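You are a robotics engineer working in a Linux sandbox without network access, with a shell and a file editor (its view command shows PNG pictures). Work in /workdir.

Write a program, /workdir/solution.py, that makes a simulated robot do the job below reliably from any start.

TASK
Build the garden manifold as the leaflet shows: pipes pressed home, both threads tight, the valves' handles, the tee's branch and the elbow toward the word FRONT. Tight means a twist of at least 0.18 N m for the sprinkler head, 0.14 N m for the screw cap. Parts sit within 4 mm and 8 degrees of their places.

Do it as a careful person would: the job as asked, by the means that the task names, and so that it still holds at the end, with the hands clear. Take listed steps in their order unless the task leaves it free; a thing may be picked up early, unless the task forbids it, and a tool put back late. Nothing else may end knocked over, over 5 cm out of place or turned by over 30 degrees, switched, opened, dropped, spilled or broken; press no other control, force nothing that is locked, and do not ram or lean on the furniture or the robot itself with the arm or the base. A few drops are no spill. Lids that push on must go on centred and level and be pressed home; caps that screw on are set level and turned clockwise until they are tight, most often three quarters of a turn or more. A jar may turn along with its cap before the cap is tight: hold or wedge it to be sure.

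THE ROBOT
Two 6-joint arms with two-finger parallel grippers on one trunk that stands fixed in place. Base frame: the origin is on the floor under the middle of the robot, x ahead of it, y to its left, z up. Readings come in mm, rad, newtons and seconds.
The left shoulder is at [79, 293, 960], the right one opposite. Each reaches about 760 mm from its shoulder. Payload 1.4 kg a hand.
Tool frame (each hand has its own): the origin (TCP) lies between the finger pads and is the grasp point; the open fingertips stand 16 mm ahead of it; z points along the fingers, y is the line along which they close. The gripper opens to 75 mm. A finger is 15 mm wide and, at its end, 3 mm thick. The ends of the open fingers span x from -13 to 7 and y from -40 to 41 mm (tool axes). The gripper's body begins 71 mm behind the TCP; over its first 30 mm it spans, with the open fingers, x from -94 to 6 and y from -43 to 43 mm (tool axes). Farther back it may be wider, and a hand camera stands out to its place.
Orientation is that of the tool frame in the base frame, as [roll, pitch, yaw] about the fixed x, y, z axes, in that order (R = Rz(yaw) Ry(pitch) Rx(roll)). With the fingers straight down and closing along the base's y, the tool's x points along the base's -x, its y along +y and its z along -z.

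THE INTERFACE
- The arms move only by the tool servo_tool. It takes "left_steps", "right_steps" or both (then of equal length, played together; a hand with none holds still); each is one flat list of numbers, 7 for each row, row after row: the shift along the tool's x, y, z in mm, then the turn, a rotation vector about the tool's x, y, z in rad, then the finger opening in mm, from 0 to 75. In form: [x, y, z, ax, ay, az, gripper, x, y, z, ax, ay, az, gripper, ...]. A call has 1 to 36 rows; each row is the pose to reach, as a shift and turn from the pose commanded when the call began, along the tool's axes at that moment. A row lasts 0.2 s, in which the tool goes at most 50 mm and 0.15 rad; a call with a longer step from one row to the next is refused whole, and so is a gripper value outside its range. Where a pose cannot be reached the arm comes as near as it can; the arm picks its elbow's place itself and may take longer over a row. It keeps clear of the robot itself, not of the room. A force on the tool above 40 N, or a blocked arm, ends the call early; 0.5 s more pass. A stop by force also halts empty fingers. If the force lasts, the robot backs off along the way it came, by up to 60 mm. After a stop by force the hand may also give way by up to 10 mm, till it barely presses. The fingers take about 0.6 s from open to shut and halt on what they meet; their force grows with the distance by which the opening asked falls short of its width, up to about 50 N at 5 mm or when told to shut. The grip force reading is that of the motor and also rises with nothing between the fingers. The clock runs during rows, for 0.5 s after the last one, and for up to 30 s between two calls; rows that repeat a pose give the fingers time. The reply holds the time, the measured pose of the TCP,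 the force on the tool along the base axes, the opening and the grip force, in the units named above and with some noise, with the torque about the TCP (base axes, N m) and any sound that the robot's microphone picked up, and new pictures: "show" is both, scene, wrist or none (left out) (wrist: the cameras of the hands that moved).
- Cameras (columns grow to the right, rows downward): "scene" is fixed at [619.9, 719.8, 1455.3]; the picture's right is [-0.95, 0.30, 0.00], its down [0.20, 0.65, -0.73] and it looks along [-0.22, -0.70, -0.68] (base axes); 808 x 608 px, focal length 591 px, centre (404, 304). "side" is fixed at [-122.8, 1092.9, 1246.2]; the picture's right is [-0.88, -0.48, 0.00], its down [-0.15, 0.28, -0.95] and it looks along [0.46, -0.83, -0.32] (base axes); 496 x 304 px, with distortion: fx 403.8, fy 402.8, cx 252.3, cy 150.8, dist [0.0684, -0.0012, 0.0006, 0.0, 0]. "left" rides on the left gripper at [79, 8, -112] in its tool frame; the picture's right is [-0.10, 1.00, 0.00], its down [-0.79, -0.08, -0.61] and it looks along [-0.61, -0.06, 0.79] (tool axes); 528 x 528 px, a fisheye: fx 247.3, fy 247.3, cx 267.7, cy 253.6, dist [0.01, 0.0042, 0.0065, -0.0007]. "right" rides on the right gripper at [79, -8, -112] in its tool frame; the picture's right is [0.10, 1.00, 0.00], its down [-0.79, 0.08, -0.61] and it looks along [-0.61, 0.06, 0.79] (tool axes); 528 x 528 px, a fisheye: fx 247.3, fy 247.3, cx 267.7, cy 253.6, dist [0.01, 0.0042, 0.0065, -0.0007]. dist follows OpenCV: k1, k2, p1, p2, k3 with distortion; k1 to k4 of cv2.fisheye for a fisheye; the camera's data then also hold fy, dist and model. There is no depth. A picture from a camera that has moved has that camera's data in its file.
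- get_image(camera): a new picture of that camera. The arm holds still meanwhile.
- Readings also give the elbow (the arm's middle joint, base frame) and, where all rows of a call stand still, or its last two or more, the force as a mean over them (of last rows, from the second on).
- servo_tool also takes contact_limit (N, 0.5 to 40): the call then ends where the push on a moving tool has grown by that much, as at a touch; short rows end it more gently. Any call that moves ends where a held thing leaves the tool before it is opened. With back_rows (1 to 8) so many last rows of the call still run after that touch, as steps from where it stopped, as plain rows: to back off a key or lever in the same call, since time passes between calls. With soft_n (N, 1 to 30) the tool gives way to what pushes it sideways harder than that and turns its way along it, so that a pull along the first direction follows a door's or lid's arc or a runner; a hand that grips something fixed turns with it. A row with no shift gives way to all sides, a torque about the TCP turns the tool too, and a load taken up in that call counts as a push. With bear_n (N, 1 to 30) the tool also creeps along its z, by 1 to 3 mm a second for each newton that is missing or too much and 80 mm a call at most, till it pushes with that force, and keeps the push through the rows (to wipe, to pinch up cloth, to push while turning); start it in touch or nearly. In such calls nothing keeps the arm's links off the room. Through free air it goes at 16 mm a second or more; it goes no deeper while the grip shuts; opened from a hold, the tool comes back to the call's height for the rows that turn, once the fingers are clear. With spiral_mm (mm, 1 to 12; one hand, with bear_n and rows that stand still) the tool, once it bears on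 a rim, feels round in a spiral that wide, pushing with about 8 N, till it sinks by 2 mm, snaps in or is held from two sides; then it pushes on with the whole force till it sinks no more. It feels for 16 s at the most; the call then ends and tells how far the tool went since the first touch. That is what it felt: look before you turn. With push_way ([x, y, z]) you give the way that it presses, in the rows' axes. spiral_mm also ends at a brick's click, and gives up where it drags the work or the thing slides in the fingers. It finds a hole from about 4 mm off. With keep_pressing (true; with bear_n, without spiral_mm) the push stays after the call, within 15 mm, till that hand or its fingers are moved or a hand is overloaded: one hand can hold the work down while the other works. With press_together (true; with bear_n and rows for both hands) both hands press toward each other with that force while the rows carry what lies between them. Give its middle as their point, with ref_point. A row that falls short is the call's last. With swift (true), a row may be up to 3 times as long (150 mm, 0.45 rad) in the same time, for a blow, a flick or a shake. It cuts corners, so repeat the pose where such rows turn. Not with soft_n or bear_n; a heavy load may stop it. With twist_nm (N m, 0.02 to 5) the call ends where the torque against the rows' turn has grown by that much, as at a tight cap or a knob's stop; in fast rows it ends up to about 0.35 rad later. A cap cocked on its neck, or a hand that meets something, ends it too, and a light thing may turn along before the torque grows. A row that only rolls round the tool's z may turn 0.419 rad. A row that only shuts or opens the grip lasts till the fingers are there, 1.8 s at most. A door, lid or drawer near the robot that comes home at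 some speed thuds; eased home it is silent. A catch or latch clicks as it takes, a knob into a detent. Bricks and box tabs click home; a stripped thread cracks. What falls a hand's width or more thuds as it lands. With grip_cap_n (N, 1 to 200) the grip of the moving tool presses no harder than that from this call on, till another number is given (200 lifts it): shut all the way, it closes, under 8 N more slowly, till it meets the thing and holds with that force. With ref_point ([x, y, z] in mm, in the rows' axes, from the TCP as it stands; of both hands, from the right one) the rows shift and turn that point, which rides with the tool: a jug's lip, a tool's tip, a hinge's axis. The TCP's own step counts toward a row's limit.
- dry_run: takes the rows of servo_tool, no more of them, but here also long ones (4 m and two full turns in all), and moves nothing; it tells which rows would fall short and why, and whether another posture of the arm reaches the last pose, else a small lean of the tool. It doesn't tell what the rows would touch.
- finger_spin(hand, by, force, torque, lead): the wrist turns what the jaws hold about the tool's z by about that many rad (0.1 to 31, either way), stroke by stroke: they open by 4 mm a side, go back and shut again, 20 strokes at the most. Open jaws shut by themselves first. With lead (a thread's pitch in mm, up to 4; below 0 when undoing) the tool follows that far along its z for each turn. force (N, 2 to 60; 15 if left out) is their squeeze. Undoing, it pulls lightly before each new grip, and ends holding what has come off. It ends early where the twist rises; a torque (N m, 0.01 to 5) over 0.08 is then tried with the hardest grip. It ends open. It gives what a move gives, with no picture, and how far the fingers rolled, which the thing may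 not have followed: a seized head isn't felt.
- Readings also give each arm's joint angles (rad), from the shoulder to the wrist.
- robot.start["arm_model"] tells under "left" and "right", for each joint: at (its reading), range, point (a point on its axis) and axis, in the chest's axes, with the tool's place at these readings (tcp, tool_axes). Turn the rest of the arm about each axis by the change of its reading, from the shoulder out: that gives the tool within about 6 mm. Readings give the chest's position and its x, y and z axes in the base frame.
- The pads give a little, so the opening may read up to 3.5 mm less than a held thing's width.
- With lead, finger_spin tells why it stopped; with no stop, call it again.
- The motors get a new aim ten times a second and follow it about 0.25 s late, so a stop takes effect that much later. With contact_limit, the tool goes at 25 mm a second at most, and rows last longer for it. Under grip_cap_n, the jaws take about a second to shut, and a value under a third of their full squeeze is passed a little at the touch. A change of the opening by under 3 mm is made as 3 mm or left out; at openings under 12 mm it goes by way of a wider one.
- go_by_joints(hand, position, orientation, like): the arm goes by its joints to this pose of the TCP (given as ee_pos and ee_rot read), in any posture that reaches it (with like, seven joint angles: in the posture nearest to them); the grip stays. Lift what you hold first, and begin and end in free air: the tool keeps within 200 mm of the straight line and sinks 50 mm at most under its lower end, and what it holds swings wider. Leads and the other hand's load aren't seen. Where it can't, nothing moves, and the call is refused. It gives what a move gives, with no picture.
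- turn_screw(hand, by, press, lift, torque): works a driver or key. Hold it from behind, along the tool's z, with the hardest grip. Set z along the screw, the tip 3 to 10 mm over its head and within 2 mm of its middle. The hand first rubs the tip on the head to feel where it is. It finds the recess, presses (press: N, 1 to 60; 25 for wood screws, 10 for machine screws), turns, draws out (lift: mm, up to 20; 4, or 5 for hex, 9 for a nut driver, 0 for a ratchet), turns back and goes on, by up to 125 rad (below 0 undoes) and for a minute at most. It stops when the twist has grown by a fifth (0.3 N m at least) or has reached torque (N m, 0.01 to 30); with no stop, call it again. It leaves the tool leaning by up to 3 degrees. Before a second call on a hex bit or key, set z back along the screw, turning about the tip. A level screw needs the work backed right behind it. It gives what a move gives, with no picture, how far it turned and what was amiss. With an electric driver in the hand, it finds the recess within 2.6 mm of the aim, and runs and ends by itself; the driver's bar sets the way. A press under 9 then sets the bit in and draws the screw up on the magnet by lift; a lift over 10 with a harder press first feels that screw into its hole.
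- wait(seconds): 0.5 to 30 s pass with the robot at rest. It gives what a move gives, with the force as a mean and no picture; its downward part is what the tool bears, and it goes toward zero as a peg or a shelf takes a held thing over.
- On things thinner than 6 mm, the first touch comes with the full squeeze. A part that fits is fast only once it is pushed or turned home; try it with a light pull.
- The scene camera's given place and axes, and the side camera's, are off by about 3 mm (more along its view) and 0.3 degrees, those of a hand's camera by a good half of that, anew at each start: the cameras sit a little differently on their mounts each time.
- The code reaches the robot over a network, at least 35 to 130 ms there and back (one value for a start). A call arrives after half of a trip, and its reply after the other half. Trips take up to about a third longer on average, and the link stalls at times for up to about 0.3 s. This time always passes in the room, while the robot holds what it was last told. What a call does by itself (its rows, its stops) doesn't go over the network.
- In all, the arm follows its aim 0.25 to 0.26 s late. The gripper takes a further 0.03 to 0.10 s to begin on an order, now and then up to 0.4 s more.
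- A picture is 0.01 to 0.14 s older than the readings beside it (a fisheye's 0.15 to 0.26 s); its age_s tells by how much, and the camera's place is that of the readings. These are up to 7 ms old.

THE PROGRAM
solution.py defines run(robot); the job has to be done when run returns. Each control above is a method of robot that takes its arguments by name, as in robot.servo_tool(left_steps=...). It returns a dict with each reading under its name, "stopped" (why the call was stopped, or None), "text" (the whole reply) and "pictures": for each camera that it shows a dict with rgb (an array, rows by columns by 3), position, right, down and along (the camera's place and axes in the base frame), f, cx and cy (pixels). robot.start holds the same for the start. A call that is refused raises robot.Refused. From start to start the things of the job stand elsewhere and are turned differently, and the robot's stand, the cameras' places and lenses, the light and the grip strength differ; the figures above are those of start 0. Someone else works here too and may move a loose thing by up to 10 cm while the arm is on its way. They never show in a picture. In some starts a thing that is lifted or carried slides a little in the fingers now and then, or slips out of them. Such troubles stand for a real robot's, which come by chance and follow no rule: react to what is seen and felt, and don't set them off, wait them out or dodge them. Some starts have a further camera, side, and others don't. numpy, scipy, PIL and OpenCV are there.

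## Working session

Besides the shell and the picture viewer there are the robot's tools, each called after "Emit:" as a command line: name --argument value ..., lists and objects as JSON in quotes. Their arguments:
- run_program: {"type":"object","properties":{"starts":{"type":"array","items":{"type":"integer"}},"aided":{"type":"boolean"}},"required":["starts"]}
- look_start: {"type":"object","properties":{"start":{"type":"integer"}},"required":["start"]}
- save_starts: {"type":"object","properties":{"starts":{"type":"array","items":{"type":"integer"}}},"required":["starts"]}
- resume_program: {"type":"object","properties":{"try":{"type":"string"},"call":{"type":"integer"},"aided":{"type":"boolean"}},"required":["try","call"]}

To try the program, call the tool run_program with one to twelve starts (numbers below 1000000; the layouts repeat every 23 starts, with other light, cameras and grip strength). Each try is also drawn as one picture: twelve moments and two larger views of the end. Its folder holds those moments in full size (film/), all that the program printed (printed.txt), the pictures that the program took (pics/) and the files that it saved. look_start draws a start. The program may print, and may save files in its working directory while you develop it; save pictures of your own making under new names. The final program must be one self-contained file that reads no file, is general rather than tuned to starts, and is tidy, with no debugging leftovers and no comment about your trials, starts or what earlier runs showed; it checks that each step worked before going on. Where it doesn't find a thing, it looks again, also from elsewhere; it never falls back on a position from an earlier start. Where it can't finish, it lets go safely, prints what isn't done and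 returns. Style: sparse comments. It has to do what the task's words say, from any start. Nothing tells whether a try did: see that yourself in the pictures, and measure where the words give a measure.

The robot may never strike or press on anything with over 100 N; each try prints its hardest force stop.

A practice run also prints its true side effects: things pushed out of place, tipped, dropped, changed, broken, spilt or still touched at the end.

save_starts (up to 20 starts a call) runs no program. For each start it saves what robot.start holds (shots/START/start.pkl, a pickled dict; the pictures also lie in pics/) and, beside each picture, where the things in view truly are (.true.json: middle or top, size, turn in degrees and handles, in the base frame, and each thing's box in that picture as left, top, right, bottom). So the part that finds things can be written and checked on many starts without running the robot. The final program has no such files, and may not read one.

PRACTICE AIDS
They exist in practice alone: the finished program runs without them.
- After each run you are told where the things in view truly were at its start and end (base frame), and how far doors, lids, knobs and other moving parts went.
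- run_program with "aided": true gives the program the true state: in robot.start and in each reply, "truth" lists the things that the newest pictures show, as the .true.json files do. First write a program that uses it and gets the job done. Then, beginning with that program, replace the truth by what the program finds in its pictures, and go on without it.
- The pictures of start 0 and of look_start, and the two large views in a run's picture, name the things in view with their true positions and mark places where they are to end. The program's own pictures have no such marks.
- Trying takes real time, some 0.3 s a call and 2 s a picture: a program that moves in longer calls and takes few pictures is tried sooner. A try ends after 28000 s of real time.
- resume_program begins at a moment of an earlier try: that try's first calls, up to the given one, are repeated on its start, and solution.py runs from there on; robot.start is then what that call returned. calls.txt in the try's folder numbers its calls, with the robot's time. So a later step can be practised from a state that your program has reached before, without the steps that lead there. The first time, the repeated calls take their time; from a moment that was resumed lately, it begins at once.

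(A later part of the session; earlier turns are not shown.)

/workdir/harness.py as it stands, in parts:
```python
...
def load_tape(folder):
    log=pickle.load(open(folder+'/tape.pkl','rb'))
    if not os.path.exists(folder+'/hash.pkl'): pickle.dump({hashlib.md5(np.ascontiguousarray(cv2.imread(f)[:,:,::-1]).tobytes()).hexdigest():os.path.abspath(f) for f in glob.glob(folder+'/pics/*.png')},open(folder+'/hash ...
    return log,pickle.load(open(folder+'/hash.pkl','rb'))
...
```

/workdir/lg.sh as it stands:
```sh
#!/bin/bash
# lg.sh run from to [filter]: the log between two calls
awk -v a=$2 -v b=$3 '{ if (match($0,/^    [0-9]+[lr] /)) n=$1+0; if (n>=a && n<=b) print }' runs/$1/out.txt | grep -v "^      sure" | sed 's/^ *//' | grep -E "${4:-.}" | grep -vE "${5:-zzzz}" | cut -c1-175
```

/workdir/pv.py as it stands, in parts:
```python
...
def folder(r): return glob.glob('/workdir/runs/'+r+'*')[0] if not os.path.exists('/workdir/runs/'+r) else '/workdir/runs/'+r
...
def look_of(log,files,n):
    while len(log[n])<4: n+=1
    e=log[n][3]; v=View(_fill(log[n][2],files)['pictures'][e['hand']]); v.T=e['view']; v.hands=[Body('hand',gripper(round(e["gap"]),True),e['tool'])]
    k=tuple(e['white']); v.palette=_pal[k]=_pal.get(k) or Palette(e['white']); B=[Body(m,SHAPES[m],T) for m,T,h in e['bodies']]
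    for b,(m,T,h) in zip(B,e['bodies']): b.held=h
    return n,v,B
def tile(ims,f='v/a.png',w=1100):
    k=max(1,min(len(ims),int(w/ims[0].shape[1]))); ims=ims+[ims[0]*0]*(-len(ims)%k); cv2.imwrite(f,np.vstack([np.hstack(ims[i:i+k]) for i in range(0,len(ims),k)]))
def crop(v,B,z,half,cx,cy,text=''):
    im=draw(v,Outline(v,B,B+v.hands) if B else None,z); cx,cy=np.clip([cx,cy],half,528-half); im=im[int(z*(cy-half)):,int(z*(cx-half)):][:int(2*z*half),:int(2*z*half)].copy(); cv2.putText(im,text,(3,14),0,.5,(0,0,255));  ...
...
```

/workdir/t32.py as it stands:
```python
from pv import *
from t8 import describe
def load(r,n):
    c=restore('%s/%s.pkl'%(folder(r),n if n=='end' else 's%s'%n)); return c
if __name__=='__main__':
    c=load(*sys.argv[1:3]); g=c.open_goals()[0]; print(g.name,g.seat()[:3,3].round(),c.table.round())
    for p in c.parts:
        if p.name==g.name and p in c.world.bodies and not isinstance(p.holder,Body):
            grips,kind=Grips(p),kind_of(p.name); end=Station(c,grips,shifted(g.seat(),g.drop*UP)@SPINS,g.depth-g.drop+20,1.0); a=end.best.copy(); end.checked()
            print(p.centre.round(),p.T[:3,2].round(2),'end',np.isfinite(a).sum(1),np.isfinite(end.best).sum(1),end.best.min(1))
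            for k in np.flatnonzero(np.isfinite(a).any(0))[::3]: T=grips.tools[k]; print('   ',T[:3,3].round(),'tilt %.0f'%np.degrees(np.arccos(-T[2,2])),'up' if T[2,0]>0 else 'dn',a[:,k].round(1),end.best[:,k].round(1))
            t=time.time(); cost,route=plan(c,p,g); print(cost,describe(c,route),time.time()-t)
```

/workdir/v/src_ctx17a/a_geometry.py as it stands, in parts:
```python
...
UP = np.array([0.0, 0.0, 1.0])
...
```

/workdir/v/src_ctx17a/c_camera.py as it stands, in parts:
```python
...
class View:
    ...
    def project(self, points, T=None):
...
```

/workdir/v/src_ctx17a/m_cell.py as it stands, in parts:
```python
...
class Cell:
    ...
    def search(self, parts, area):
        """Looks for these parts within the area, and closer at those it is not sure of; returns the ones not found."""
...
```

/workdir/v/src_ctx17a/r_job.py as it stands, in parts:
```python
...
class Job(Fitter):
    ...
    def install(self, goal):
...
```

```bash
cd /workdir && python - <<'EOF'
from pv import *
ims=[]
for run,calls,name in (('035_start203',(471,472,487,488),'sprinkler head'),('035_start205',(768,769,785,786),'hose tail')):
    log,files=load_tape(folder(run))
    for n in calls:
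        n,v,B=look_of(log,files,n); b=[b for b in B if b.name==name][0]; p=v.project((b.centre-20*UP)[None])[0]
        ims.append(crop(v,[],1.9,72,*p,str(n)))
tile(ims)
EOF
cat src/o_joints.py; cat src/h_arm.py
```

```text
# ---------------------------------------------------------------- the leaflet

# the parts in the order of fitting, each with its outlet, counted from the brass end
LEAFLET = [('screw cap', 4), ('long pipe', 0), ('long pipe', 3), ('short pipe', 1), ('short pipe', 2),
           ('adaptor', 0), ('blue valve', 1), ('red valve', 2), ('tee', 3), ('washer', 0), ('sprinkler head', 0),
           ('stub pipe', 1), ('stub pipe', 2), ('stub pipe', 3), ('hose tail', 1), ('elbow', 2), ('stop end', 3)]
# how far a part goes past the mouth of what takes it
DEPTHS = {'screw cap': 11.8, 'washer': 13.7, 'sprinkler head': 10.7}
HOOK, RELEASE = 20 * DEG, 9 * DEG


class Goal:
    """Where a part belongs: on the header's outlet or on the part of the goal below it."""

    def __init__(self, header, name, outlet, below):
        self.header, self.name, self.below, self.depth = header, name, below, DEPTHS.get(name, 22.3)
        self.mouth = ((0, 0, 2 * SHAPES[below.name].half[2]) if below
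                      else (OUTLETS[outlet], 0, 93.1 if outlet == 4 else SOCKET_TOP))
        self.outlet, self.part, self.troubles = outlet, None, 0
        self.done = self.snapped = False

    @property
    def parent(self):
        return self.below.part if self.below else self.header

    def seat(self):
        return pose(apply(self.parent.T, self.mouth), self.header.T[:3, :3]) @ pose(-self.depth * UP)

    def over_mouth(self, height, beyond, lean):
        """The washer's poses over the mouth, its free side lowered and shifted away from the fingers."""
        return self.seat() @ SPINS @ pose([0, 9.4 - beyond, self.depth + height]) @ turn(0, lean) @ pose([0, -9.4, 0])

    def miss(self, part):
        """The place of the part's foot from the mouth."""
        return part.T[:3, 3] - apply(self.parent.T, self.mouth)

    def home(self):
        """Pipes snap home; fittings only slide onto them."""
        return self.snapped if self.name in PIPES else self.miss(self.part)[2] < 2.5 - self.depth

    def spin(self, part):
        x, y, _ = self.header.T[:3, :3].T @ part.T[:3, 0]
        return np.arctan2(y, x)

    def askew(self, part):
        """How far a part that has a front is turned from FRONT."""
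        return self.spin(part) * (HOLDS[part.name][0] == 1)

    def on_axis(self, part, height=None):
        """The part's pose straight on the mouth, with its foot at this height or else where it is."""
        height = self.miss(part)[2] if height is None else height
        return shifted(self.seat() @ turn(2, self.spin(part)), (height + self.depth) * UP)


# ---------------------------------------------------------------- an arm

FLEX = 1 / 450
GIVE = 1 / np.array([80.0, 80, 80, 11, 11, 11]) + FLEX
BACKLASH = np.array([0.155, 0.03, 0.015, 0.005, 0.058, 0.03]) * DEG
DRIFT = spread(0.35, 0.09)
OPEN, EXCESS_WEIGHT = 75.0, 1.2
# the upper arm, the forearm, the wrist and the camera, each in the frame of its link
LIMBS = {1: Shape(lathe([(100, UPPER_ARM + 20, 45, 45, ROBOT)])),
         2: Shape(lathe([(0, FOREARM, 45, 45, ROBOT)], axis=unit((-60, 0, 245)))),
         3: Shape(lathe([(-100, 40, 42, 42, ROBOT)]) + lathe([(0, 102, 36, 36, ROBOT)], (0, 0, -70), (1, 0, 0))),
         6: Shape(box((-8, 105), (-26, 26), (-142, -90), ROBOT))}


def read_pose(reply, hand):
    return pose(reply[hand + '_ee_pos'], Rotation.from_euler('xyz', reply[hand + '_ee_rot']).as_matrix())


class Arm:
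    """Takes and gives true poses; its errors are part of the world's state."""

    def __init__(self, robot, world, hand):
        self.robot, self.world, self.hand = robot, world, hand
        self.q = solve_joints(hand, read_pose(robot.start, hand))[0]
        self.command, self.lash = self.q.copy(), np.zeros(6)
        self.gap, self.opening = robot.start[hand + '_finger_gap'], OPEN
        self.mount = inverse(read_pose(robot.start, hand)) @ View(robot.start['pictures'][hand]).T
        self.palette = self.view = self.stopped = self.leant = self.width = None
        self.force = self.torque = np.zeros(3)
        self.unsure, self.sounds, self.support = np.ones(6), '', {}
        # the joints' zero errors are taken to cancel at the tool where it points down
        down = solve_joints(hand, pose([380, 250 * SIDES[hand], 880]) @ FINGERS_DOWN)[0]
        tie = np.vstack([np.eye(6), -jacobian(hand, down)[:3]])
        zero = np.array([0.4, 0.7, 0.4, 3, 2.5, 3]) * DEG
        slots = world.extend(tie @ [0, 0.5 * DEG, 0, 0, 0, 0], tie * zero ** 2 @ tie.T + np.diag([0] * 6 + [16] * 3))
        self.zero, self.base = slots[:6], slots[6:]
        self.sag = world.extend(np.array([0, 1.5, 1, 1.7, 2.4, 0]) * DEG, np.diag(np.array([0, 1, 1, 0.5, 0.5, 0]) * DEG) ** 2)
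        self.drift = world.extend(np.zeros(6), DRIFT)
        self.seat = world.extend(np.zeros(6), spread((1.3, 1.3, 2.3), 0.18))
        self.T = self.true_pose(self.q, self.lash)
        world.arms[hand] = self

    def levers(self, q):
        """The hand's lever about each joint, in metres."""
        frames = links(self.hand, q)
        mass = (frames[6] @ [-44, 0, -90, 1])[..., :3]
        return np.stack([dot(frame[..., :3, k], np.cross(mass - frame[..., :3, 3], -UP))
                         for frame, k in zip(frames, JOINT_AXES)], -1) / 1000

    def errors(self, q, lash):
        return self.world.x[self.zero] + self.world.x[self.sag] * self.levers(q) - BACKLASH * lash

    def true_pose(self, q, lash):
        x = self.world.x
        return nudged(shifted(links(self.hand, q + self.errors(q, lash))[6], x[self.base]), x[self.drift])

    def joints(self, T):
        """Readings at which the tool truly is at T, and the margin to the arm's limits."""
        x = self.world.x
        undone = pose(T[..., :3, 3] - x[self.base] - x[self.drift[:3]],
                      Rotation.from_rotvec(-x[self.drift[3:]]).as_matrix() @ T[..., :3, :3])
        q, margin = solve_joints(self.hand, undone)
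        q = q - self.errors(q - x[self.zero], 0)
        inside = np.minimum(np.minimum(q - JOINT_LOW, JOINT_HIGH - q).min(-1), q[..., 2] - FOREARM_BEND - 0.2)
        return q, np.minimum(margin + 0.03, inside)

    def camera(self, T=None):
        step = self.world.x[self.seat]
        return (self.T if T is None else T) @ self.mount @ nudged(np.eye(4), step)

    def sensitivity(self, camera=False):
        S, A = np.zeros((6, len(self.world.x))), about(self.T[:3, 3])
        J = A @ jacobian(self.hand, self.q + self.world.x[self.zero])
        S[:, self.zero], S[:, self.sag], S[:3, self.base], S[:, self.drift] = J, J * self.levers(self.q), np.eye(3), A
        if camera:
            T = self.camera()
            S[:, self.seat] = about(T[:3, 3]) @ both_axes(T)
        return S

    def hand_body(self, own):
        return Body('hand', gripper(round(self.gap), own), self.T, self)

    def bulk(self, q, gap):
        """The arm as an obstacle to the other one."""
        frames = links(self.hand, q)[:6] + [self.true_pose(q, 0)]
        return [Body('arm', shape, frames[k]) for k, shape in [*LIMBS.items(), (6, gripper(round(gap)))]]

    def note(self, reply, passed=()):
        """Takes in the readings after a call that led through the joint angles passed."""
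        q, world = solve_joints(self.hand, read_pose(reply, self.hand))[0], self.world
        path = np.diff(np.vstack([self.q, *passed, q]), axis=0)
        for step in path:
            self.lash = np.clip(self.lash + step / (0.1 * DEG), -1, 1)
        kept = np.exp(-(np.abs(path).sum(0) @ [500, 500, 400, 200, 150, 100]) / 80)
        world.x[self.drift] *= kept
        world.P[self.drift] *= kept
        world.P[:, self.drift] *= kept
        world.P[np.ix_(self.drift, self.drift)] += (1 - kept ** 2) * DRIFT
        self.q, self.gap = q, reply[self.hand + '_finger_gap']
        self.force = np.array(reply[self.hand + '_wrist_force'])
        self.torque = np.array(reply[self.hand + '_wrist_torque'])
        world.refresh()

    def take_in(self, picture):
        view = View(picture)
        view.T = self.camera()
        view.palette = self.palette = self.palette or Palette(table_white(view))
        return view

    def friction(self, q):
        """How far each joint trails its command while it moves."""
        band = np.array([0.24, 0.06, 0.40, 0.32, 0.31, 0.31])
        band[1] += 1.6 * abs(self.levers(q)[1])
        return band * DEG

    def lead(self, q, force):
        """How far the command has to lead each joint for the tool to push with this force."""
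        return GIVE * (jacobian(self.hand, q)[:3].T @ force) / 1000

    def flex(self, force):
        """How far the readings sink under a downward push while the tool stays."""
        return force * FLEX * norm(jacobian(self.hand, self.q)[2]) ** 2 / 1000

    def steps(self, commands, openings):
        steps = inverse(links(self.hand, self.command)[6]) @ links(self.hand, commands)[6]
        rows = np.c_[steps[:, :3, 3], Rotation.from_matrix(steps[:, :3, :3]).as_rotvec(), openings]
        return {self.hand + '_steps': np.round(rows, 5).ravel().tolist()}

    def within_reach(self, path):
        """How many of these joint angles the robot would let the arm reach, one after the other."""
        reply = self.robot.dry_run(**self.steps(path + self.command - self.q, [self.opening] * len(path)))
        short = re.search(self.hand + r' hand would fall short: row (\d+)', reply['text'])
        return int(short[1]) - 1 if short else len(path)

    def send(self, commands, passed=(), opening=None, look=False):
        """Plays rows of commanded joint angles, with any new opening from halfway on; returns whether it got through."""
        opening, rows = self.opening if opening is None else opening, [self.command]
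        for command in commands:
            step = offset(*links(self.hand, np.array([command, rows[-1]]))[6])
            rows += list(np.linspace(rows[-1], command, int(max(norm(step[:3]) / 44, norm(step[3:]) / 0.13)) + 2)[1:])
        half, rows = (len(rows) - 1) // 2, np.array(rows[1:] + rows[-1:] * (2 if look else 0))
        letting_go = self.opening == 0 < opening
        for chunk in np.array_split(np.arange(len(rows)), len(rows) // 34 + 1):
            openings = np.where(chunk < half, self.opening, opening)
            reply = self.robot.servo_tool(**self.steps(rows[chunk], openings),
                                          **({'show': 'wrist'} if look and chunk[-1] == len(rows) - 1 else {}))
            self.command, self.opening = rows[chunk[-1]], float(openings[-1])
            self.stopped, self.leant = reply['stopped'], 'leant on' in reply['text']
            self.sounds += ' ' + str(reply.get('heard', ''))
            through = not self.stopped and all(float(mm) <= 2 for mm in re.findall(r'short by ([\d.]+) mm', reply['text']))
            if not through:
                break
        self.note(reply, passed if through else ())
        if letting_go or not through:
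            self.command, self.unsure = self.q + EXCESS_WEIGHT * GIVE * self.levers(self.q), np.ones(6)
        if look and through:
            self.view = self.take_in(reply['pictures'][self.hand])
            self.support = self.world.observe(self, self.view)
        elif look and self.stopped:
            self.look()
        return through

    def strained(self):
        return norm(self.force) > 11 or norm(self.torque) > 0.45 or self.leant

    def slipped(self):
        return self.gap < max(self.width - 6, self.width / 2)

    def look(self):
        stopped = self.stopped
        self.hold(rows=1, look=True)
        self.stopped = stopped

    def rows(self, path, pace, force=np.zeros(3)):
        """Commands along a path of joint angles, ahead of it by the joints' friction and by a push."""
        rows, start = [], self.q
        way = np.clip((self.command - self.q - self.lead(self.q, force)) / self.friction(self.q), -1, 1)
        for end in path:
            step = offset(*links(self.hand, np.array([end, start]))[6])
            count = int(max(norm(step[:3]) / pace, max(norm(step[3:]), np.abs(end - start).max()) / 0.1)) + 1
            ahead = np.sign(end - start)
            way = ahead + (way - ahead) * np.exp(-np.abs(end - start) / (0.1 * DEG))
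            rows += list(np.linspace(start, end, count + 1)[1:] + self.friction(end) * way + self.lead(end, force))
            start = end
        return np.array(rows), way

    def follow(self, path, pace=30.0, **options):
        """Moves through free air along a path of joint angles."""
        before, (rows, way) = self.q, self.rows(path, pace)
        if not self.send(np.vstack([rows, rows[-1]]), path[:-1], **options):
            if not self.stopped:
                raise NoWay('the %s arm has fallen short' % self.hand)
            return False
        # the true command is not reported, so it is inferred from where the joints come to rest
        if norm(self.force) < 5:
            band = self.friction(self.q)
            moved = (np.abs(way) > 0.9) & ((self.q - before) * way > 0.15 * DEG)
            error = self.q + band * np.where(moved, way, np.clip((self.command - self.q) / band, -1.2, 1.2)) - self.command
            self.command = self.command + error * np.maximum(self.unsure, 0.3)
            self.unsure = np.where(moved, self.unsure / (1 + self.unsure), self.unsure)
        return True

    def line(self, *poses):
        """Joint angles along straight lines through the poses."""
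        points, start = [], self.T
        for T in poses:
            step = offset(T, start)
            count = int(max(norm(step[:3]) / 12, norm(step[3:]) / 0.09)) + 1
            points += [nudged(start, step * k / count) for k in range(1, count + 1)]
            start = T
        q, margins = self.joints(np.array(points))
        if margins.min() < min(-0.12, margins[0] - 0.02):
            raise NoWay('out of reach of the %s arm' % self.hand)
        return q

    def go(self, *poses, **options):
        return self.follow(self.line(*poses), **options)

    def touch(self, *poses, force=0.0, pull=0.0, pace=3.0):
        """Moves slowly where the hand may meet something, pressing down with the force and pulling aside."""
        path = self.line(*poses)
        rows = self.rows(path, pace, pull - force * UP)[0]
        return self.send(np.vstack([rows, rows[-1]]), path[:-1])

    def relax(self):
        """Takes back any push, so that the hand does not spring when it lets go."""
        self.touch(self.T)
        for _ in range(3):
            if norm(self.force) > 6:
                self.command, self.unsure = self.q + self.lead(self.q, -0.6 * self.force), np.ones(6)
                self.touch(self.T)

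    def pulse(self, q, force, stay=3):
        """Presses down for a moment from the joint angles q."""
        top, rest = (q + self.lead(q, -push * UP) for push in (force, 2))
        count = max(4, int(norm(offset(*links(self.hand, np.array([top, q]))[6])[:3]) / 32) + 1)
        return self.send(np.vstack([np.linspace(self.command, top, count + 1)[1:], [top] * stay,
                                    np.linspace(top, rest, count + 1)[1:]]))

    def hold(self, opening=None, rows=2, **options):
        return self.send(np.array([self.command] * rows), opening=opening, **options)
```

View /workdir/v/a.png

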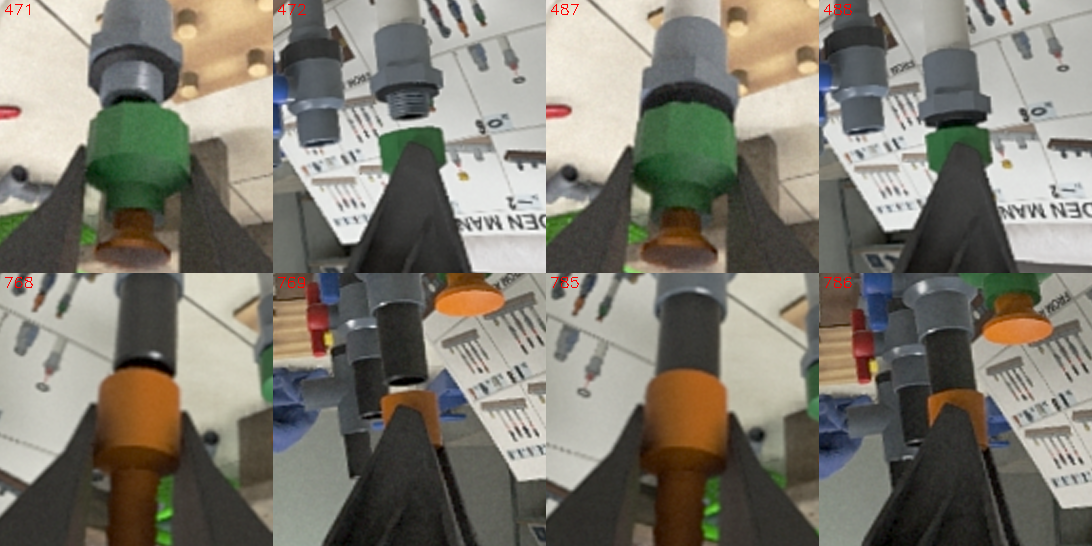

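```bash
cd /workdir && cat > t63.py <<'EOF'
import re,glob,sys
for f in sorted(glob.glob('runs/03[45]_*/out.txt')):
    name=None; seq=[]; out=[]
    for l in open(f):
        m=re.match(r'>install.*== (.*)',l.strip())
        if m: name=m[1]
        if name not in sys.argv[1:]: continue
        m=re.search(r'(\w+)<(\w+) .*F\(\S+ \S+ (\S+)\).* miss\(\S+ \S+ (\S+)\)',l)
        if m and m[1]=='touch' and m[2]=='enter': seq.append('%s@%s'%(m[4],m[3]))
        if m and m[2]=='screw_tight' and seq: seq.append('S%s@%s'%(m[4],m[3]))
        if m and m[1]=='second_look' and m[2]=='leave' and seq:
            seq.append('V'+m[4]); out.append(name[:3]+' '+' '.join(seq)); seq=[]
    print(f[5:17],' || '.join(out+[' '.join(seq)]))
EOF
python t63.py "sprinkler head" | cut -c1-250; python t63.py "screw cap" | cut -c1-250
```

```text
034_start162 
034_start164 
034_start166 spr -2.3@1 -5.8@3 S-5.9@4 V-5.7 || 
034_start167 spr 6.0@5 4.8@4 5.0@5 4.7@7 4.6@4 5.8@6 5.0@5 4.6@4 0.0@2 -1.0@5 -0.0@2 -0.8@4 -0.1@3 -1.3@4 0.0@3 -0.9@4 -0.2@3 -1.3@5 0.0@2 -1.0@4 0.0@2 -1.0@4 -0.1@2 -0.8@4 -0.3@2 -0.9@4 -0.2@1 -0.7@4 -0.3@2 -1.2@5 -0.1@2 -0.7@4 -0.2@2 -0.5@4 -0.2@2 
034_start172 spr -0.9@3 -1.4@4 -1.3@2 -5.8@4 -5.0@2 S-5.7@4 V-5.4 || 
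034_start173 spr -1.7@2 -5.6@5 -5.0@1 S-6.0@4 V-5.4 || 
034_start177 spr -3.5@0 S-6.5@4 V-5.7 || 
034_start179 spr -3.4@0 S-6.3@5 V-6.0 || 
034_start181 spr -1.5@1 -5.6@4 S-6.1@4 V-4.9 || 
034_start183 spr -5.2@2 S-6.8@2 V-5.4 || 
035_start184 spr -3.3@0 S-6.3@2 V-5.8 || 
035_start188 spr -4.1@0 S-5.9@1 V-5.4 || 
035_start191 spr -3.6@1 S-6.6@3 V-5.9 || 
035_start192 spr -1.4@1 -6.2@5 S-6.5@7 V-5.6 || 
035_start193 spr -0.7@2 -7.0@2 -5.3@1 S-6.5@5 V-5.6 || 
035_start196 spr -4.4@1 S-6.1@5 V-5.3 || 
035_start197 spr -3.7@1 S-6.1@4 V-5.7 || 
035_start199 spr -3.0@-0 S-6.0@4 V-5.7 || 
035_start200 spr -2.8@1 -6.3@3 S-7.0@4 V-5.7 || 
035_start201 spr -1.5@1 -5.2@0 -1.8@1 -5.2@0 -4.3@0 S-6.4@4 V-5.9 || 
035_start203 -1.8@0 -6.2@3 -2.9@0 -6.1@4 -3.0@1 -5.6@5
035_start205 spr -4.2@0 S-5.9@4 V-5.5 || 
034_start162 scr -0.9@3 -5.7@2 S-6.0@5 V-5.9 || 
034_start164 scr -4.6@-0 S-5.5@3 V-5.8 || 
034_start166 scr -0.0@4 -5.4@3 0.1@4 -5.7@4 1.7@3 0.7@7 0.0@4 -1.9@4 -0.8@2 -5.7@3 -0.1@5 -5.9@3 -0.4@3 -1.7@2 -1.1@3 -6.2@4 S-6.7@8 V-6.0 || 
034_start167 scr -1.4@4 -6.1@5 S-6.4@7 V-5.8 || 
034_start172 scr -3.2@0 S-6.4@6 V-6.1 || 
034_start173 scr -1.0@2 -5.4@2 S-5.8@6 V-5.9 || 
034_start177 scr -0.9@2 -2.0@3 -3.3@0 S-6.5@3 V-6.0 || 
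034_start179 scr -1.3@1 -2.7@2 -2.2@2 -6.1@4 S-6.5@6 V-5.5 || 
034_start181 scr -3.5@0 S-6.2@5 V-5.9 || 
034_start183 scr -1.5@3 -6.4@5 S-6.7@6 V-5.9 || 
035_start184 scr -0.2@4 -5.7@2 0.8@2 0.7@4 1.0@3 0.7@6 -0.9@2 -5.9@4 0.9@2 0.4@4 1.0@4 0.6@6 -3.2@1 S-6.0@6 V-6.0 || 
035_start188 scr -0.1@3 -5.5@2 -0.0@3 -5.8@1 S-6.0@4 V-5.5 || 
035_start191 scr -5.3@0 S-6.8@3 V-6.4 || 
035_start192 scr -0.8@5 -6.0@3 S-6.4@7 V-5.9 || 
035_start193 scr -1.1@1 -3.7@1 -3.2@0 S-6.5@4 V-6.5 || 
035_start196 scr -1.2@2 -5.8@4 S-6.1@6 V-5.8 || 
035_start197 scr -1.0@4 -5.8@2 -2.2@1 -5.4@3 1.0@5 0.9@6 -0.8@3 -5.7@1 1.0@5 0.5@6 0.9@6 0.5@4 -0.8@2 -5.4@2 1.0@4 -5.5@1 1.2@4 0.3@6 -0.7@1 -5.5@4 1.2@7 0.9@6 1.0@4 0.3@6 0.9@5 0.2@6 -1.5@2 -5.6@5 0.4@4 -5.7@1 0.9@4 0.3@6 -0.5@3 -5.5@2 -5.5@2 S-6.5@
035_start199 scr -3.4@1 S-6.1@2 V-5.5 || 
035_start200 scr 0.8@3 -2.2@1 0.2@4 -2.6@0 0.4@3 -5.3@1 -0.1@3 -5.1@2 1.3@4 1.1@4 1.3@6 1.1@6 0.6@4 -2.5@1 -3.3@1 S-5.6@6 V-5.5 || 
035_start201 scr -4.5@1 S-6.9@5 V-6.1 || 
035_start203 scr -1.5@1 -6.0@3 S-6.0@6 V-6.0 || 
035_start205 scr -0.9@2 -5.9@1 S-6.3@5 V-6.1 || 
```

```bash
cd /workdir && ./lg.sh 035_start192 474 502 | cut -c1-200; python t49.py 2>&1 | tail -1; ls runs/035_start192/*.pkl | tr '\n' ' ' | sed 's#runs/035_start192/##g'
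```

```text
474r second_look<watch g75.0 F(-1 -1 -0) Tz-0.01 miss(-3.3 -1.2 23.5) lean0.2 hand(-7.4 0.0 4.2) s78 T(-3.8 -1.0 0.8) t1 y-1.0 |57 T(0.5 -0.5 0.9) t0 y-95.0
475l _go2<enter g30.7 F(-0 -0 1) Tz0.00 miss(-1.2 0.0 7.1) lean1.1 hand(-7.4 0.0 4.2) s48 T(-3.2 0.1 1.1) t0 y-1.0 |69 T(0.6 -0.3 0.9) t0 y-95.0
476r second_look<enter g75.0 F(-1 -1 -0) Tz-0.07 miss(-1.4 0.1 7.2) lean1.1 hand(-7.3 0.0 4.1) s74 T(-3.0 0.1 0.1) t0 y-1.0 |50 T(0.6 -0.3 0.9) t0 y-95.0
477l _go2<enter g30.7 F(-0 0 -0) Tz0.00 miss(-1.1 0.9 3.9) lean0.8
478l _go2<enter g30.7 F(-0 0 1) Tz-0.01 miss(-1.1 -0.6 4.4) lean0.9
479l _go2<enter g30.7 F(0 -0 0) Tz0.00 miss(0.3 -1.0 2.8) lean1.0
480l touch<enter g30.7 F(-1 1 1) Tz0.04 miss(0.7 -0.7 -1.4) lean0.7
481l touch<enter g30.7 F(0 0 5) Tz0.02 miss(-1.8 -0.4 -6.2) lean1.3
>screw_tight #481 t=1174 
482l touch<screw_tight g30.7 F(-1 0 7) Tz0.01 miss(-1.0 -0.3 -6.5) lean1.0
483l touch<turn_part g30.7 F(-1 0 4) Tz0.03 miss(-1.6 -0.5 -6.3) lean0.8
>leave #483 t=1176 
484l touch<relax g30.7 F(-1 0 0) Tz0.01 miss(-1.0 0.1 -5.5) lean0.7
485l let_go<leave g46.7 F(-0 -1 -0) Tz-0.01 miss(-0.2 0.0 -5.5) lean0.9
486l _go2<let_go g46.7 F(2 -1 -0) Tz0.00 miss(-0.2 -0.1 -5.5) lean1.0 s66 T(-2.6 -0.3 0.7) t0 y-12.0 |70 T(0.8 0.2 0.9) t0 y-95.0
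487r second_look<leave g75.0 F(-1 -0 1) Tz-0.02 miss(-0.1 -0.2 -5.6) lean1.2 s52 T(-3.1 -0.1 0.7) t0 y-12.0 |53 T(0.7 0.2 0.9) t0 y-95.0
fitted sprinkler head True sure 45 miss (-0.2 0.0 -5.6) askew 0.0  T(-2.8 -0.4 0.8) t0 y-12.0 |  T(0.7 0.2 0.9) t0 y-95.0
(raised: no way to hold the adaptor and turn the sprinkler head)
!!TROUBLE screw_tight 487 no way to hold the adaptor and turn the sprinkler head
>recover #487 t=1182 
488l travel<park g46.7 F(1 0 0) Tz0.02 miss(-0.2 0.0 -5.6) lean0.9
489r travel<park g75.0 F(1 -1 0) Tz-0.03 miss(-0.2 0.0 -5.6) lean0.9
>find_header #489 t=1202 
490l travel<try_view g74.8 F(0 1 0) Tz0.04
>inspect #490 t=1208 
491l travel<try_view g74.8 F(-1 0 0) Tz0.00 miss(-0.1 0.0 -5.5) lean0.7 s69 T(-2.1 -0.5 0.4) t0 y-12.0 |64 T(0.8 0.2 0.6) t0 y-95.0
492l travel<try_view g74.8 F(-1 1 -1) Tz-0.05 miss(0.0 -0.2 -5.6) lean0.8 s68 T(-2.6 -0.6 0.7) t0 y-12.0 |54 T(0.6 -0.3 0.7) t0 y-95.0
fitted sprinkler head True sure 53 miss (-0.1 0.0 -5.7) askew 0.0  T(-2.4 -0.9 0.8) t0 y-12.0 |  T(0.6 -0.3 0.7) t0 y-95.0
>screw_tight #492 t=1218 
(raised: no way to hold the adaptor and turn the sprinkler head)
!!TROUBLE screw_tight 492 no way to hold the adaptor and turn the sprinkler head
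>recover #492 t=1218 
493l travel<park g74.8 F(1 1 1) Tz0.01 miss(-0.1 0.0 -5.7) lean0.6
>find_header #493 t=1232 
494l travel<try_view g74.8 F(-0 -1 2) Tz0.04
>inspect #494 t=1238 
495l travel<try_view g74.8 F(-2 1 0) Tz0.01 miss(-0.0 0.0 -5.7) lean0.9 s70 T(-2.3 0.1 0.4) t0 y-12.0 |64 T(1.1 0.5 0.6) t0 y-95.0
496l travel<try_view g74.8 F(-2 1 -0) Tz-0.04 miss(0.1 -0.1 -5.7) lean0.7 s70 T(-2.5 -0.3 0.6) t0 y-12.0 |49 T(0.8 -0.0 0.7) t0 y-95.0
fitted sprinkler head True sure 54 miss (-0.1 0.0 -5.8) askew 0.0  T(-2.2 -0.4 0.7) t0 y-12.0 |  T(0.8 -0.0 0.7) t0 y-95.0
>screw_tight #496 t=1248 
(raised: no way to hold the adaptor and turn the sprinkler head)
!!TROUBLE screw_tight 496 no way to hold the adaptor and turn the sprinkler head
>recover #496 t=1248 
497l travel<park g74.8 F(1 1 0) Tz0.01 miss(-0.1 0.0 -5.8) lean0.6
>find_header #497 t=1266 
498l travel<try_view g74.8 F(-1 0 0) Tz0.03
>inspect #498 t=1271 
499l travel<try_view g74.8 F(0 -1 0) Tz0.03 miss(-0.1 -0.1 -5.8) lean0.5 s3 T(13.8 8.6 0.6) t0 y-12.0 |3 T(2.6 9.1 1.3) t0 y-95.0
500l travel<try_view g74.8 F(-2 0 -1) Tz-0.02 miss(-0.0 -0.2 -5.9) lean0.6 s18 T(13.3 8.5 0.6) t0 y-12.0 |6 T(1.6 8.7 1.3) t0 y-95.0
fitted sprinkler head False sure -18 miss (-0.0 -0.2 -5.9) askew 0.0  T(13.3 8.5 0.6) t0 y-12.0 |  T(1.6 8.7 1.3) t0 y-95.0
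fitted washer False sure -24 miss (0.2 -0.1 -14.1) askew -0.0  T(13.0 8.1 0.7) t0 y-41.0 |  T(1.6 8.7 1.3) t0 y-95.0
fitted adaptor False sure -19 miss (0.3 0.3 -23.4) askew 0.0  T(13.0 8.0 0.4) t0 y28.0 |  T(1.6 8.7 1.3) t0 y-95.0
>install #500 t=1283 == adaptor
>inspect #500 t=1283 
501l travel<try_view g74.8 F(-1 0 1) Tz0.06
502l travel<try_view g74.8 F(-1 1 0) Tz0.02
fitted adaptor False sure -7 miss (0.2 -0.4 -23.0) askew -0.0  T(11.5 6.8 0.7) t0 y28.0 |  T(1.4 7.3 1.1) t0 y-95.0
>seek #502 t=1293 
>search 502 ['adaptor'] [[376.0, 141.0], [646.0, 411.0]]
TypeError: load() missing 2 required positional arguments: 'r' and 'n'
end.pkl s185.pkl s193.pkl s214.pkl s224.pkl s232.pkl s246.pkl s25.pkl s255.pkl s263.pkl s273.pkl s283.pkl s293.pkl s303.pkl s313.pkl s323.pkl s33.pkl s335.pkl s346.pkl s356.pkl s366.pkl s373.pkl s381.pkl s394.pkl s401.pkl s409.pkl s419.pkl s426.pkl s438.pkl s44.pkl s446.pkl s459.pkl s469.pkl s481.pkl s492.pkl s496.pkl s500.pkl s528.pkl s532.pkl s560.pkl s590.pkl s622.pkl s626.pkl s630.pkl s672.pkl s679.pkl s689.pkl s699.pkl s708.pkl s716.pkl s726.pkl s734.pkl s745.pkl s755.pkl s765.pkl s783.pkl s790.pkl s798.pkl s808.pkl s830.pkl s839.pkl s848.pkl s867.pkl tape.pkl 
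```

```bash
cd /workdir && cat > t64.py <<'EOF'
import re,glob,sys,collections,numpy as np
H=collections.defaultdict(list)
for f in sorted(glob.glob('runs/03[45]_*/out.txt')):
    name=None; L=[l for l in open(f)]
    for i,l in enumerate(L):
        m=re.match(r'>install.*== (.*)',l.strip())
        if m: name=m[1]
        g=lambda l: re.search(r'(\d+)[lr] touch<enter .*F\(\S+ \S+ (\S+)\).* miss\((\S+) (\S+) (\S+)\)',l)
        a,b=g(L[i-1]),g(l)
        if a and b: H['thread' if name in('screw cap','sprinkler head') else 'pipe' if 'pipe' in name else 'fit'].append((float(a[5]),float(b[5]),float(b[2]),L[i+1].lstrip().startswith(('>press','>screw')),f[5:17],a[1],name))
for k,v in H.items():
    A=np.array([x[:4] for x in v],float); print(k,len(A))
    for lo in np.arange(-9,2,1.):
        s=(A[:,1]>=lo)&(A[:,1]<lo+1)
        if s.any(): print('  %+.0f n%d acc%d  first %.1f  F %.1f'%(lo,s.sum(),A[s,3].sum(),A[s,0].mean(),A[s,2].mean()))
for k in ('pipe','fit'): print([x for x in H[k] if -5<x[1]<-3])
EOF
python t64.py
```

```text
thread 81
  -7 n10 acc7  first -1.8  F 3.8
  -6 n32 acc9  first -0.9  F 2.6
  -4 n1 acc0  first -1.1  F 1.0
  -3 n5 acc0  first -0.0  F 1.4
  -2 n8 acc0  first -0.4  F 3.9
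  -1 n10 acc0  first -0.1  F 4.1
  +0 n13 acc0  first 1.0  F 5.6
  +1 n2 acc0  first 1.3  F 5.0
fit 243
  -9 n9 acc7  first -1.9  F 0.6
  -8 n10 acc9  first -1.5  F 0.7
  -7 n9 acc6  first -1.4  F 0.2
  -6 n13 acc1  first -1.2  F 0.7
  -5 n8 acc0  first -1.1  F 2.2
  -4 n15 acc0  first -1.3  F 2.5
  -3 n14 acc0  first -1.2  F 4.0
  -2 n27 acc0  first 0.1  F 3.9
  -1 n38 acc0  first 0.3  F 4.3
  +0 n19 acc0  first 1.3  F 4.6
  +1 n5 acc0  first 1.5  F 4.2
pipe 119
  -9 n11 acc10  first -1.9  F 0.7
  -8 n18 acc16  first -2.0  F 0.9
  -7 n12 acc7  first -1.2  F 0.8
  -6 n11 acc1  first -0.8  F 0.5
  -5 n10 acc0  first -0.9  F 1.0
  -4 n9 acc0  first -1.6  F 4.4
  -3 n5 acc0  first -1.4  F 4.8
  -2 n4 acc0  first -1.1  F 5.2
  -1 n9 acc0  first 0.1  F 4.4
  +0 n4 acc0  first 0.8  F 5.2
  +1 n1 acc0  first 0.9  F 7.0
[(0.7, -3.2, 1.0, False, '034_start172', '221', 'long pipe'), (-2.1, -3.5, 6.0, False, '034_start172', '1041', 'stub pipe'), (-1.7, -3.5, 6.0, False, '034_start177', '340', 'short pipe'), (-1.5, -4.4, 2.0, False, '034_start181', '295', 'short pipe'), (-1.5, -4.3, 1.0, False, '034_start181', '300', 'short pipe'), (-0.1, -4.9, 1.0, False, '034_start183', '263', 'short pipe'), (0.0, -4.3, 1.0, False, '034_start183', '273', 'short pipe'), (-1.4, -3.4, 6.0, False, '035_start184', '359', 'short pipe'), (-0.6, -3.8, 1.0, False, '035_start188', '289', 'short pipe'), (-1.0, -4.2, 0.0, False, '035_start192', '240', 'long pipe'), (-2.2, -4.4, 1.0, False, '035_start193', '205', 'long pipe'), (-0.8, -4.4, 2.0, False, '035_start196', '266', 'short pipe'), (-2.2, -3.5, 4.0, False, '035_start197', '1477', 'stub pipe'), (-2.2, -3.1, 5.0, False, '035_start197', '1482', 'stub pipe'), (-2.4, -3.4, 5.0, False, '035_start197', '1490', 'stub pipe'), (-2.4, -3.1, 6.0, False, '035_start197',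 '1494', 'stub pipe'), (-1.3, -4.5, 0.0, False, '035_start199', '248', 'short pipe')]
[(-1.6, -4.8, 0.0, False, '034_start162', '323', 'adaptor'), (-2.3, -3.3, 6.0, False, '034_start166', '946', 'elbow'), (-1.8, -3.4, 5.0, False, '034_start167', '365', 'adaptor'), (-1.6, -4.0, 0.0, False, '034_start172', '424', 'adaptor'), (0.6, -3.8, 0.0, False, '034_start173', '338', 'adaptor'), (-1.8, -3.2, 5.0, False, '034_start179', '996', 'elbow'), (0.4, -3.8, -0.0, False, '034_start181', '949', 'elbow'), (-1.3, -4.9, 4.0, False, '034_start181', '953', 'elbow'), (-1.8, -3.9, 3.0, False, '034_start181', '988', 'elbow'), (-2.6, -4.2, 4.0, False, '034_start181', '991', 'elbow'), (-0.5, -4.2, 2.0, False, '034_start183', '343', 'adaptor'), (-1.7, -3.4, 4.0, False, '034_start183', '385', 'blue valve'), (-1.6, -3.4, 5.0, False, '034_start183', '388', 'blue valve'), (-1.9, -3.1, 4.0, False, '034_start183', '393', 'blue valve'), (-1.5, -4.2, 1.0, False, '035_start191', '408', 'red valve'), (-1.7, -3.7, 4.0, False, '035_start191', '1148', 'hose tail'), (-0.6, -4.6, 1.0, False, '035_start196', '345', 'adaptor'), (-0.7, -3.2, 1.0, False, '035_start196', '348', 'adaptor'), (-1.2, -3.6, 1.0, False, '035_start200', '397', 'adaptor'), (-1.5, -3.3, 0.0, False, '035_start200', '417', 'adaptor'), (0.3, -4.8, 2.0, False, '035_start203', '336', 'adaptor'), (-0.5, -3.8, -0.0, False, '035_start205', '317', 'adaptor'), (-0.6, -4.2, 4.0, False, '035_start205', '776', 'hose tail')]
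```

```bash
cd /workdir && python pv.py 035_start192 494,498,499 1.0 180 267 230; cat src/g_world.py | sed -n 1,133p
```

```text
# ---------------------------------------------------------------- what is known of the room and the arms

BORNE_OUT = 0.17


class World:
    """A Kalman filter over the arms' errors and the poses of all things."""

    def __init__(self):
        self.x, self.P = np.zeros(0), np.zeros((0, 0))
        self.arms, self.bodies = {}, []

    def extend(self, mean, covariance):
        slots = len(self.x) + np.arange(len(mean))
        self.x, self.P = np.r_[self.x, mean], block_diag(self.P, covariance)
        return slots

    def put(self, body, T, covariance, holder=None):
        """Starts the body's estimate anew at T; it and the covariance are kept in the frame of any holder."""
        if body.slots is None:
            body.slots = self.extend(np.zeros(6), covariance)
        if body not in self.bodies:
            self.bodies.append(body)
        self.x[body.slots] = self.P[body.slots] = self.P[:, body.slots] = 0
        self.P[np.ix_(body.slots, body.slots)] = covariance
        body.holder, body.anchor, body.T = holder, inverse(holder.T) @ T if holder else T, T

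    def doubt(self, body, covariance):
        self.P[np.ix_(body.slots, body.slots)] += covariance

    def forget(self, body):
        if body in self.bodies:
            self.bodies.remove(body)
        body.holder = None

    def measure(self, body, T, frame, covariance):
        """Takes in that the body is at T, as judged from a frame with this sensitivity."""
        S = np.linalg.solve(about(body.T[:3, 3]), self.sensitivity(body) - frame)
        gain = self.P @ S.T @ np.linalg.inv(S @ self.P @ S.T + covariance)
        self.x, self.P = self.x + gain @ offset(T, body.T), self.P - gain @ S @ self.P
        self.refresh()

    def refresh(self):
        for arm in self.arms.values():
            arm.T = arm.true_pose(arm.q, arm.lash)
        for body in sorted(self.bodies, key=Body.storey):
            T = nudged(body.anchor, self.x[body.slots])
            body.T = body.holder.T @ T if body.holder else T

    def sensitivity(self, body):
        """The body's twist for each change of the state."""
        if isinstance(body.holder, Body):
            S = self.sensitivity(body.holder)
        else:
            S = body.holder.sensitivity() if body.holder else np.zeros((6, len(self.x)))
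        if body.slots is not None:
            S[:, body.slots] = about(body.T[:3, 3]) @ (both_axes(body.holder.T) if body.holder else np.eye(6))
        return S

    def observe(self, arm, view):
        """Fits the state to a picture; returns each body's support in it."""
        view.T, view.hands = arm.camera(), [other.hand_body(other is arm) for other in self.arms.values()]
        prior, wanted = self.x, [body for body in self.bodies if view.may_show(body)]
        fits = [self.fit(arm, view, wanted, prior, prior, 6.0)]
        if fits[0][0] < BORNE_OUT:
            fits += [self.fit(arm, view, wanted, prior, start, 3.0) for start in self.leaps(arm, view, wanted, prior)]
        share, x, covariance, support = max(fits, key=lambda fit: fit[0] + 0.07 * (fit is fits[0]))
        self.P = covariance if share > BORNE_OUT / 2 else (covariance + 3 * self.P) / 4
        self.assume(x, arm, view)
        return support

    def assume(self, x, arm, view):
        self.x = x
        self.refresh()
        view.T = arm.camera()
        for hand, other in zip(view.hands, self.arms.values()):
            hand.T = other.T

    def leaps(self, arm, view, wanted, prior):
        """States far from the prior that bring much of the outline onto edges."""
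        self.assume(prior, arm, view)
        outline = Outline(view, wanted, self.bodies + view.hands)
        if outline.length.sum() < 120:
            return []
        variances, axes = np.linalg.eigh(self.P)
        root, rows = axes * np.sqrt(np.maximum(variances, 0)), twist_rows(view, outline)[1]
        relative = np.array([self.sensitivity(body) - arm.sensitivity(camera=True) for body in self.bodies]) @ root
        moves, sizes, modes = np.linalg.svd((rows[:, None] @ relative[outline.owner])[:, 0], full_matrices=False)
        tries = np.random.default_rng(0).normal(0, 2.2, (4000, 4))
        edges = cv2.blur(cv2.dilate(np.float32(Matches(view, outline, 24).strength), np.ones((1, 7))), (7, 1))
        steps = np.int32(np.clip(2 * moves[:, :4] * sizes[:4] @ tries.T + edges.shape[1] / 2, 0, edges.shape[1] - 1))
        scores = outline.length @ np.take_along_axis(edges, steps, 1) - 0.5 * dot(tries, tries)
        return prior + tries[np.argsort(-scores)[:4]] @ modes[:4] @ root.T

    def fit(self, arm, view, wanted, prior, start, widest):
        """The share of the outlines that is borne out, the state, its covariance and each body's support."""
        self.assume(start, arm, view)
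        among = self.bodies + view.hands
        wanted = wanted + [hand for hand in view.hands if hand.holder is arm and arm.gap > 60]
        for stage, floor in enumerate((2.0, 1.3, 0.9)):
            outline = Outline(view, wanted, among) if stage != 1 else outline
            outline.keep((outline.inner != ROBOT) | (outline.pixels[:, 1] < 305))
            seen = [(body, outline.owner == among.index(body)) for body in wanted]
            relative = [self.sensitivity(body) - arm.sensitivity(camera=True) for body in wanted]
            rows, sigma = twist_rows(view, outline)[1], np.zeros(len(outline.owner))
            for (body, own_points), S in zip(seen, relative):
                sigma[own_points] = dot(rows[own_points] @ (S @ self.P @ S.T), rows[own_points])
            sigma = np.clip(np.sqrt(sigma) * 0.6 ** stage, floor, max(widest / 2 ** stage, 1.5))
            matches = Matches(view, outline, np.ceil(2 * sigma.max(initial=1.5)))
            for _ in range(3):
                pixels, rows = twist_rows(view, outline)
                way, trust = matches.residuals(pixels, sigma)
                weights = trust * outline.length / 3 / np.maximum(sigma, 1) ** 2
                H, g = np.zeros_like(self.P), np.zeros_like(self.x)
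                for (body, own_points), S in zip(seen, relative):
                    J, A = rows[own_points], about(body.centre)
                    information = J.T @ (J * weights[own_points, None])
                    blunt = np.linalg.inv(np.eye(6) + information @ A @ model_error(body, view) @ A.T)
                    H += S.T @ blunt @ information @ S
                    g += S.T @ blunt @ J.T @ (weights * way)[own_points]
                gain = np.linalg.solve(np.eye(len(g)) + self.P @ H, self.P)
                self.assume(prior + gain @ (g + H @ (self.x - prior)), arm, view)
        support = {body: matches.support(body) for body in wanted if body in self.bodies}
        shares, lengths = np.array([(BORNE_OUT, 20), *support.values()]).T
        return shares @ lengths / lengths.sum(), self.x, (gain + gain.T) / 2, support


def model_error(body, view):
    """A picture tells a thing's distance only by its width, which blur, glare and a squeeze falsify."""
    depth = np.r_[body.centre - view.eye, 0, 0, 0] * (0.8 if body.name == 'washer' else 0.25) / body.shape.half[:2].min()
    return spread(0.15, 0.25) + np.outer(depth, depth)
```

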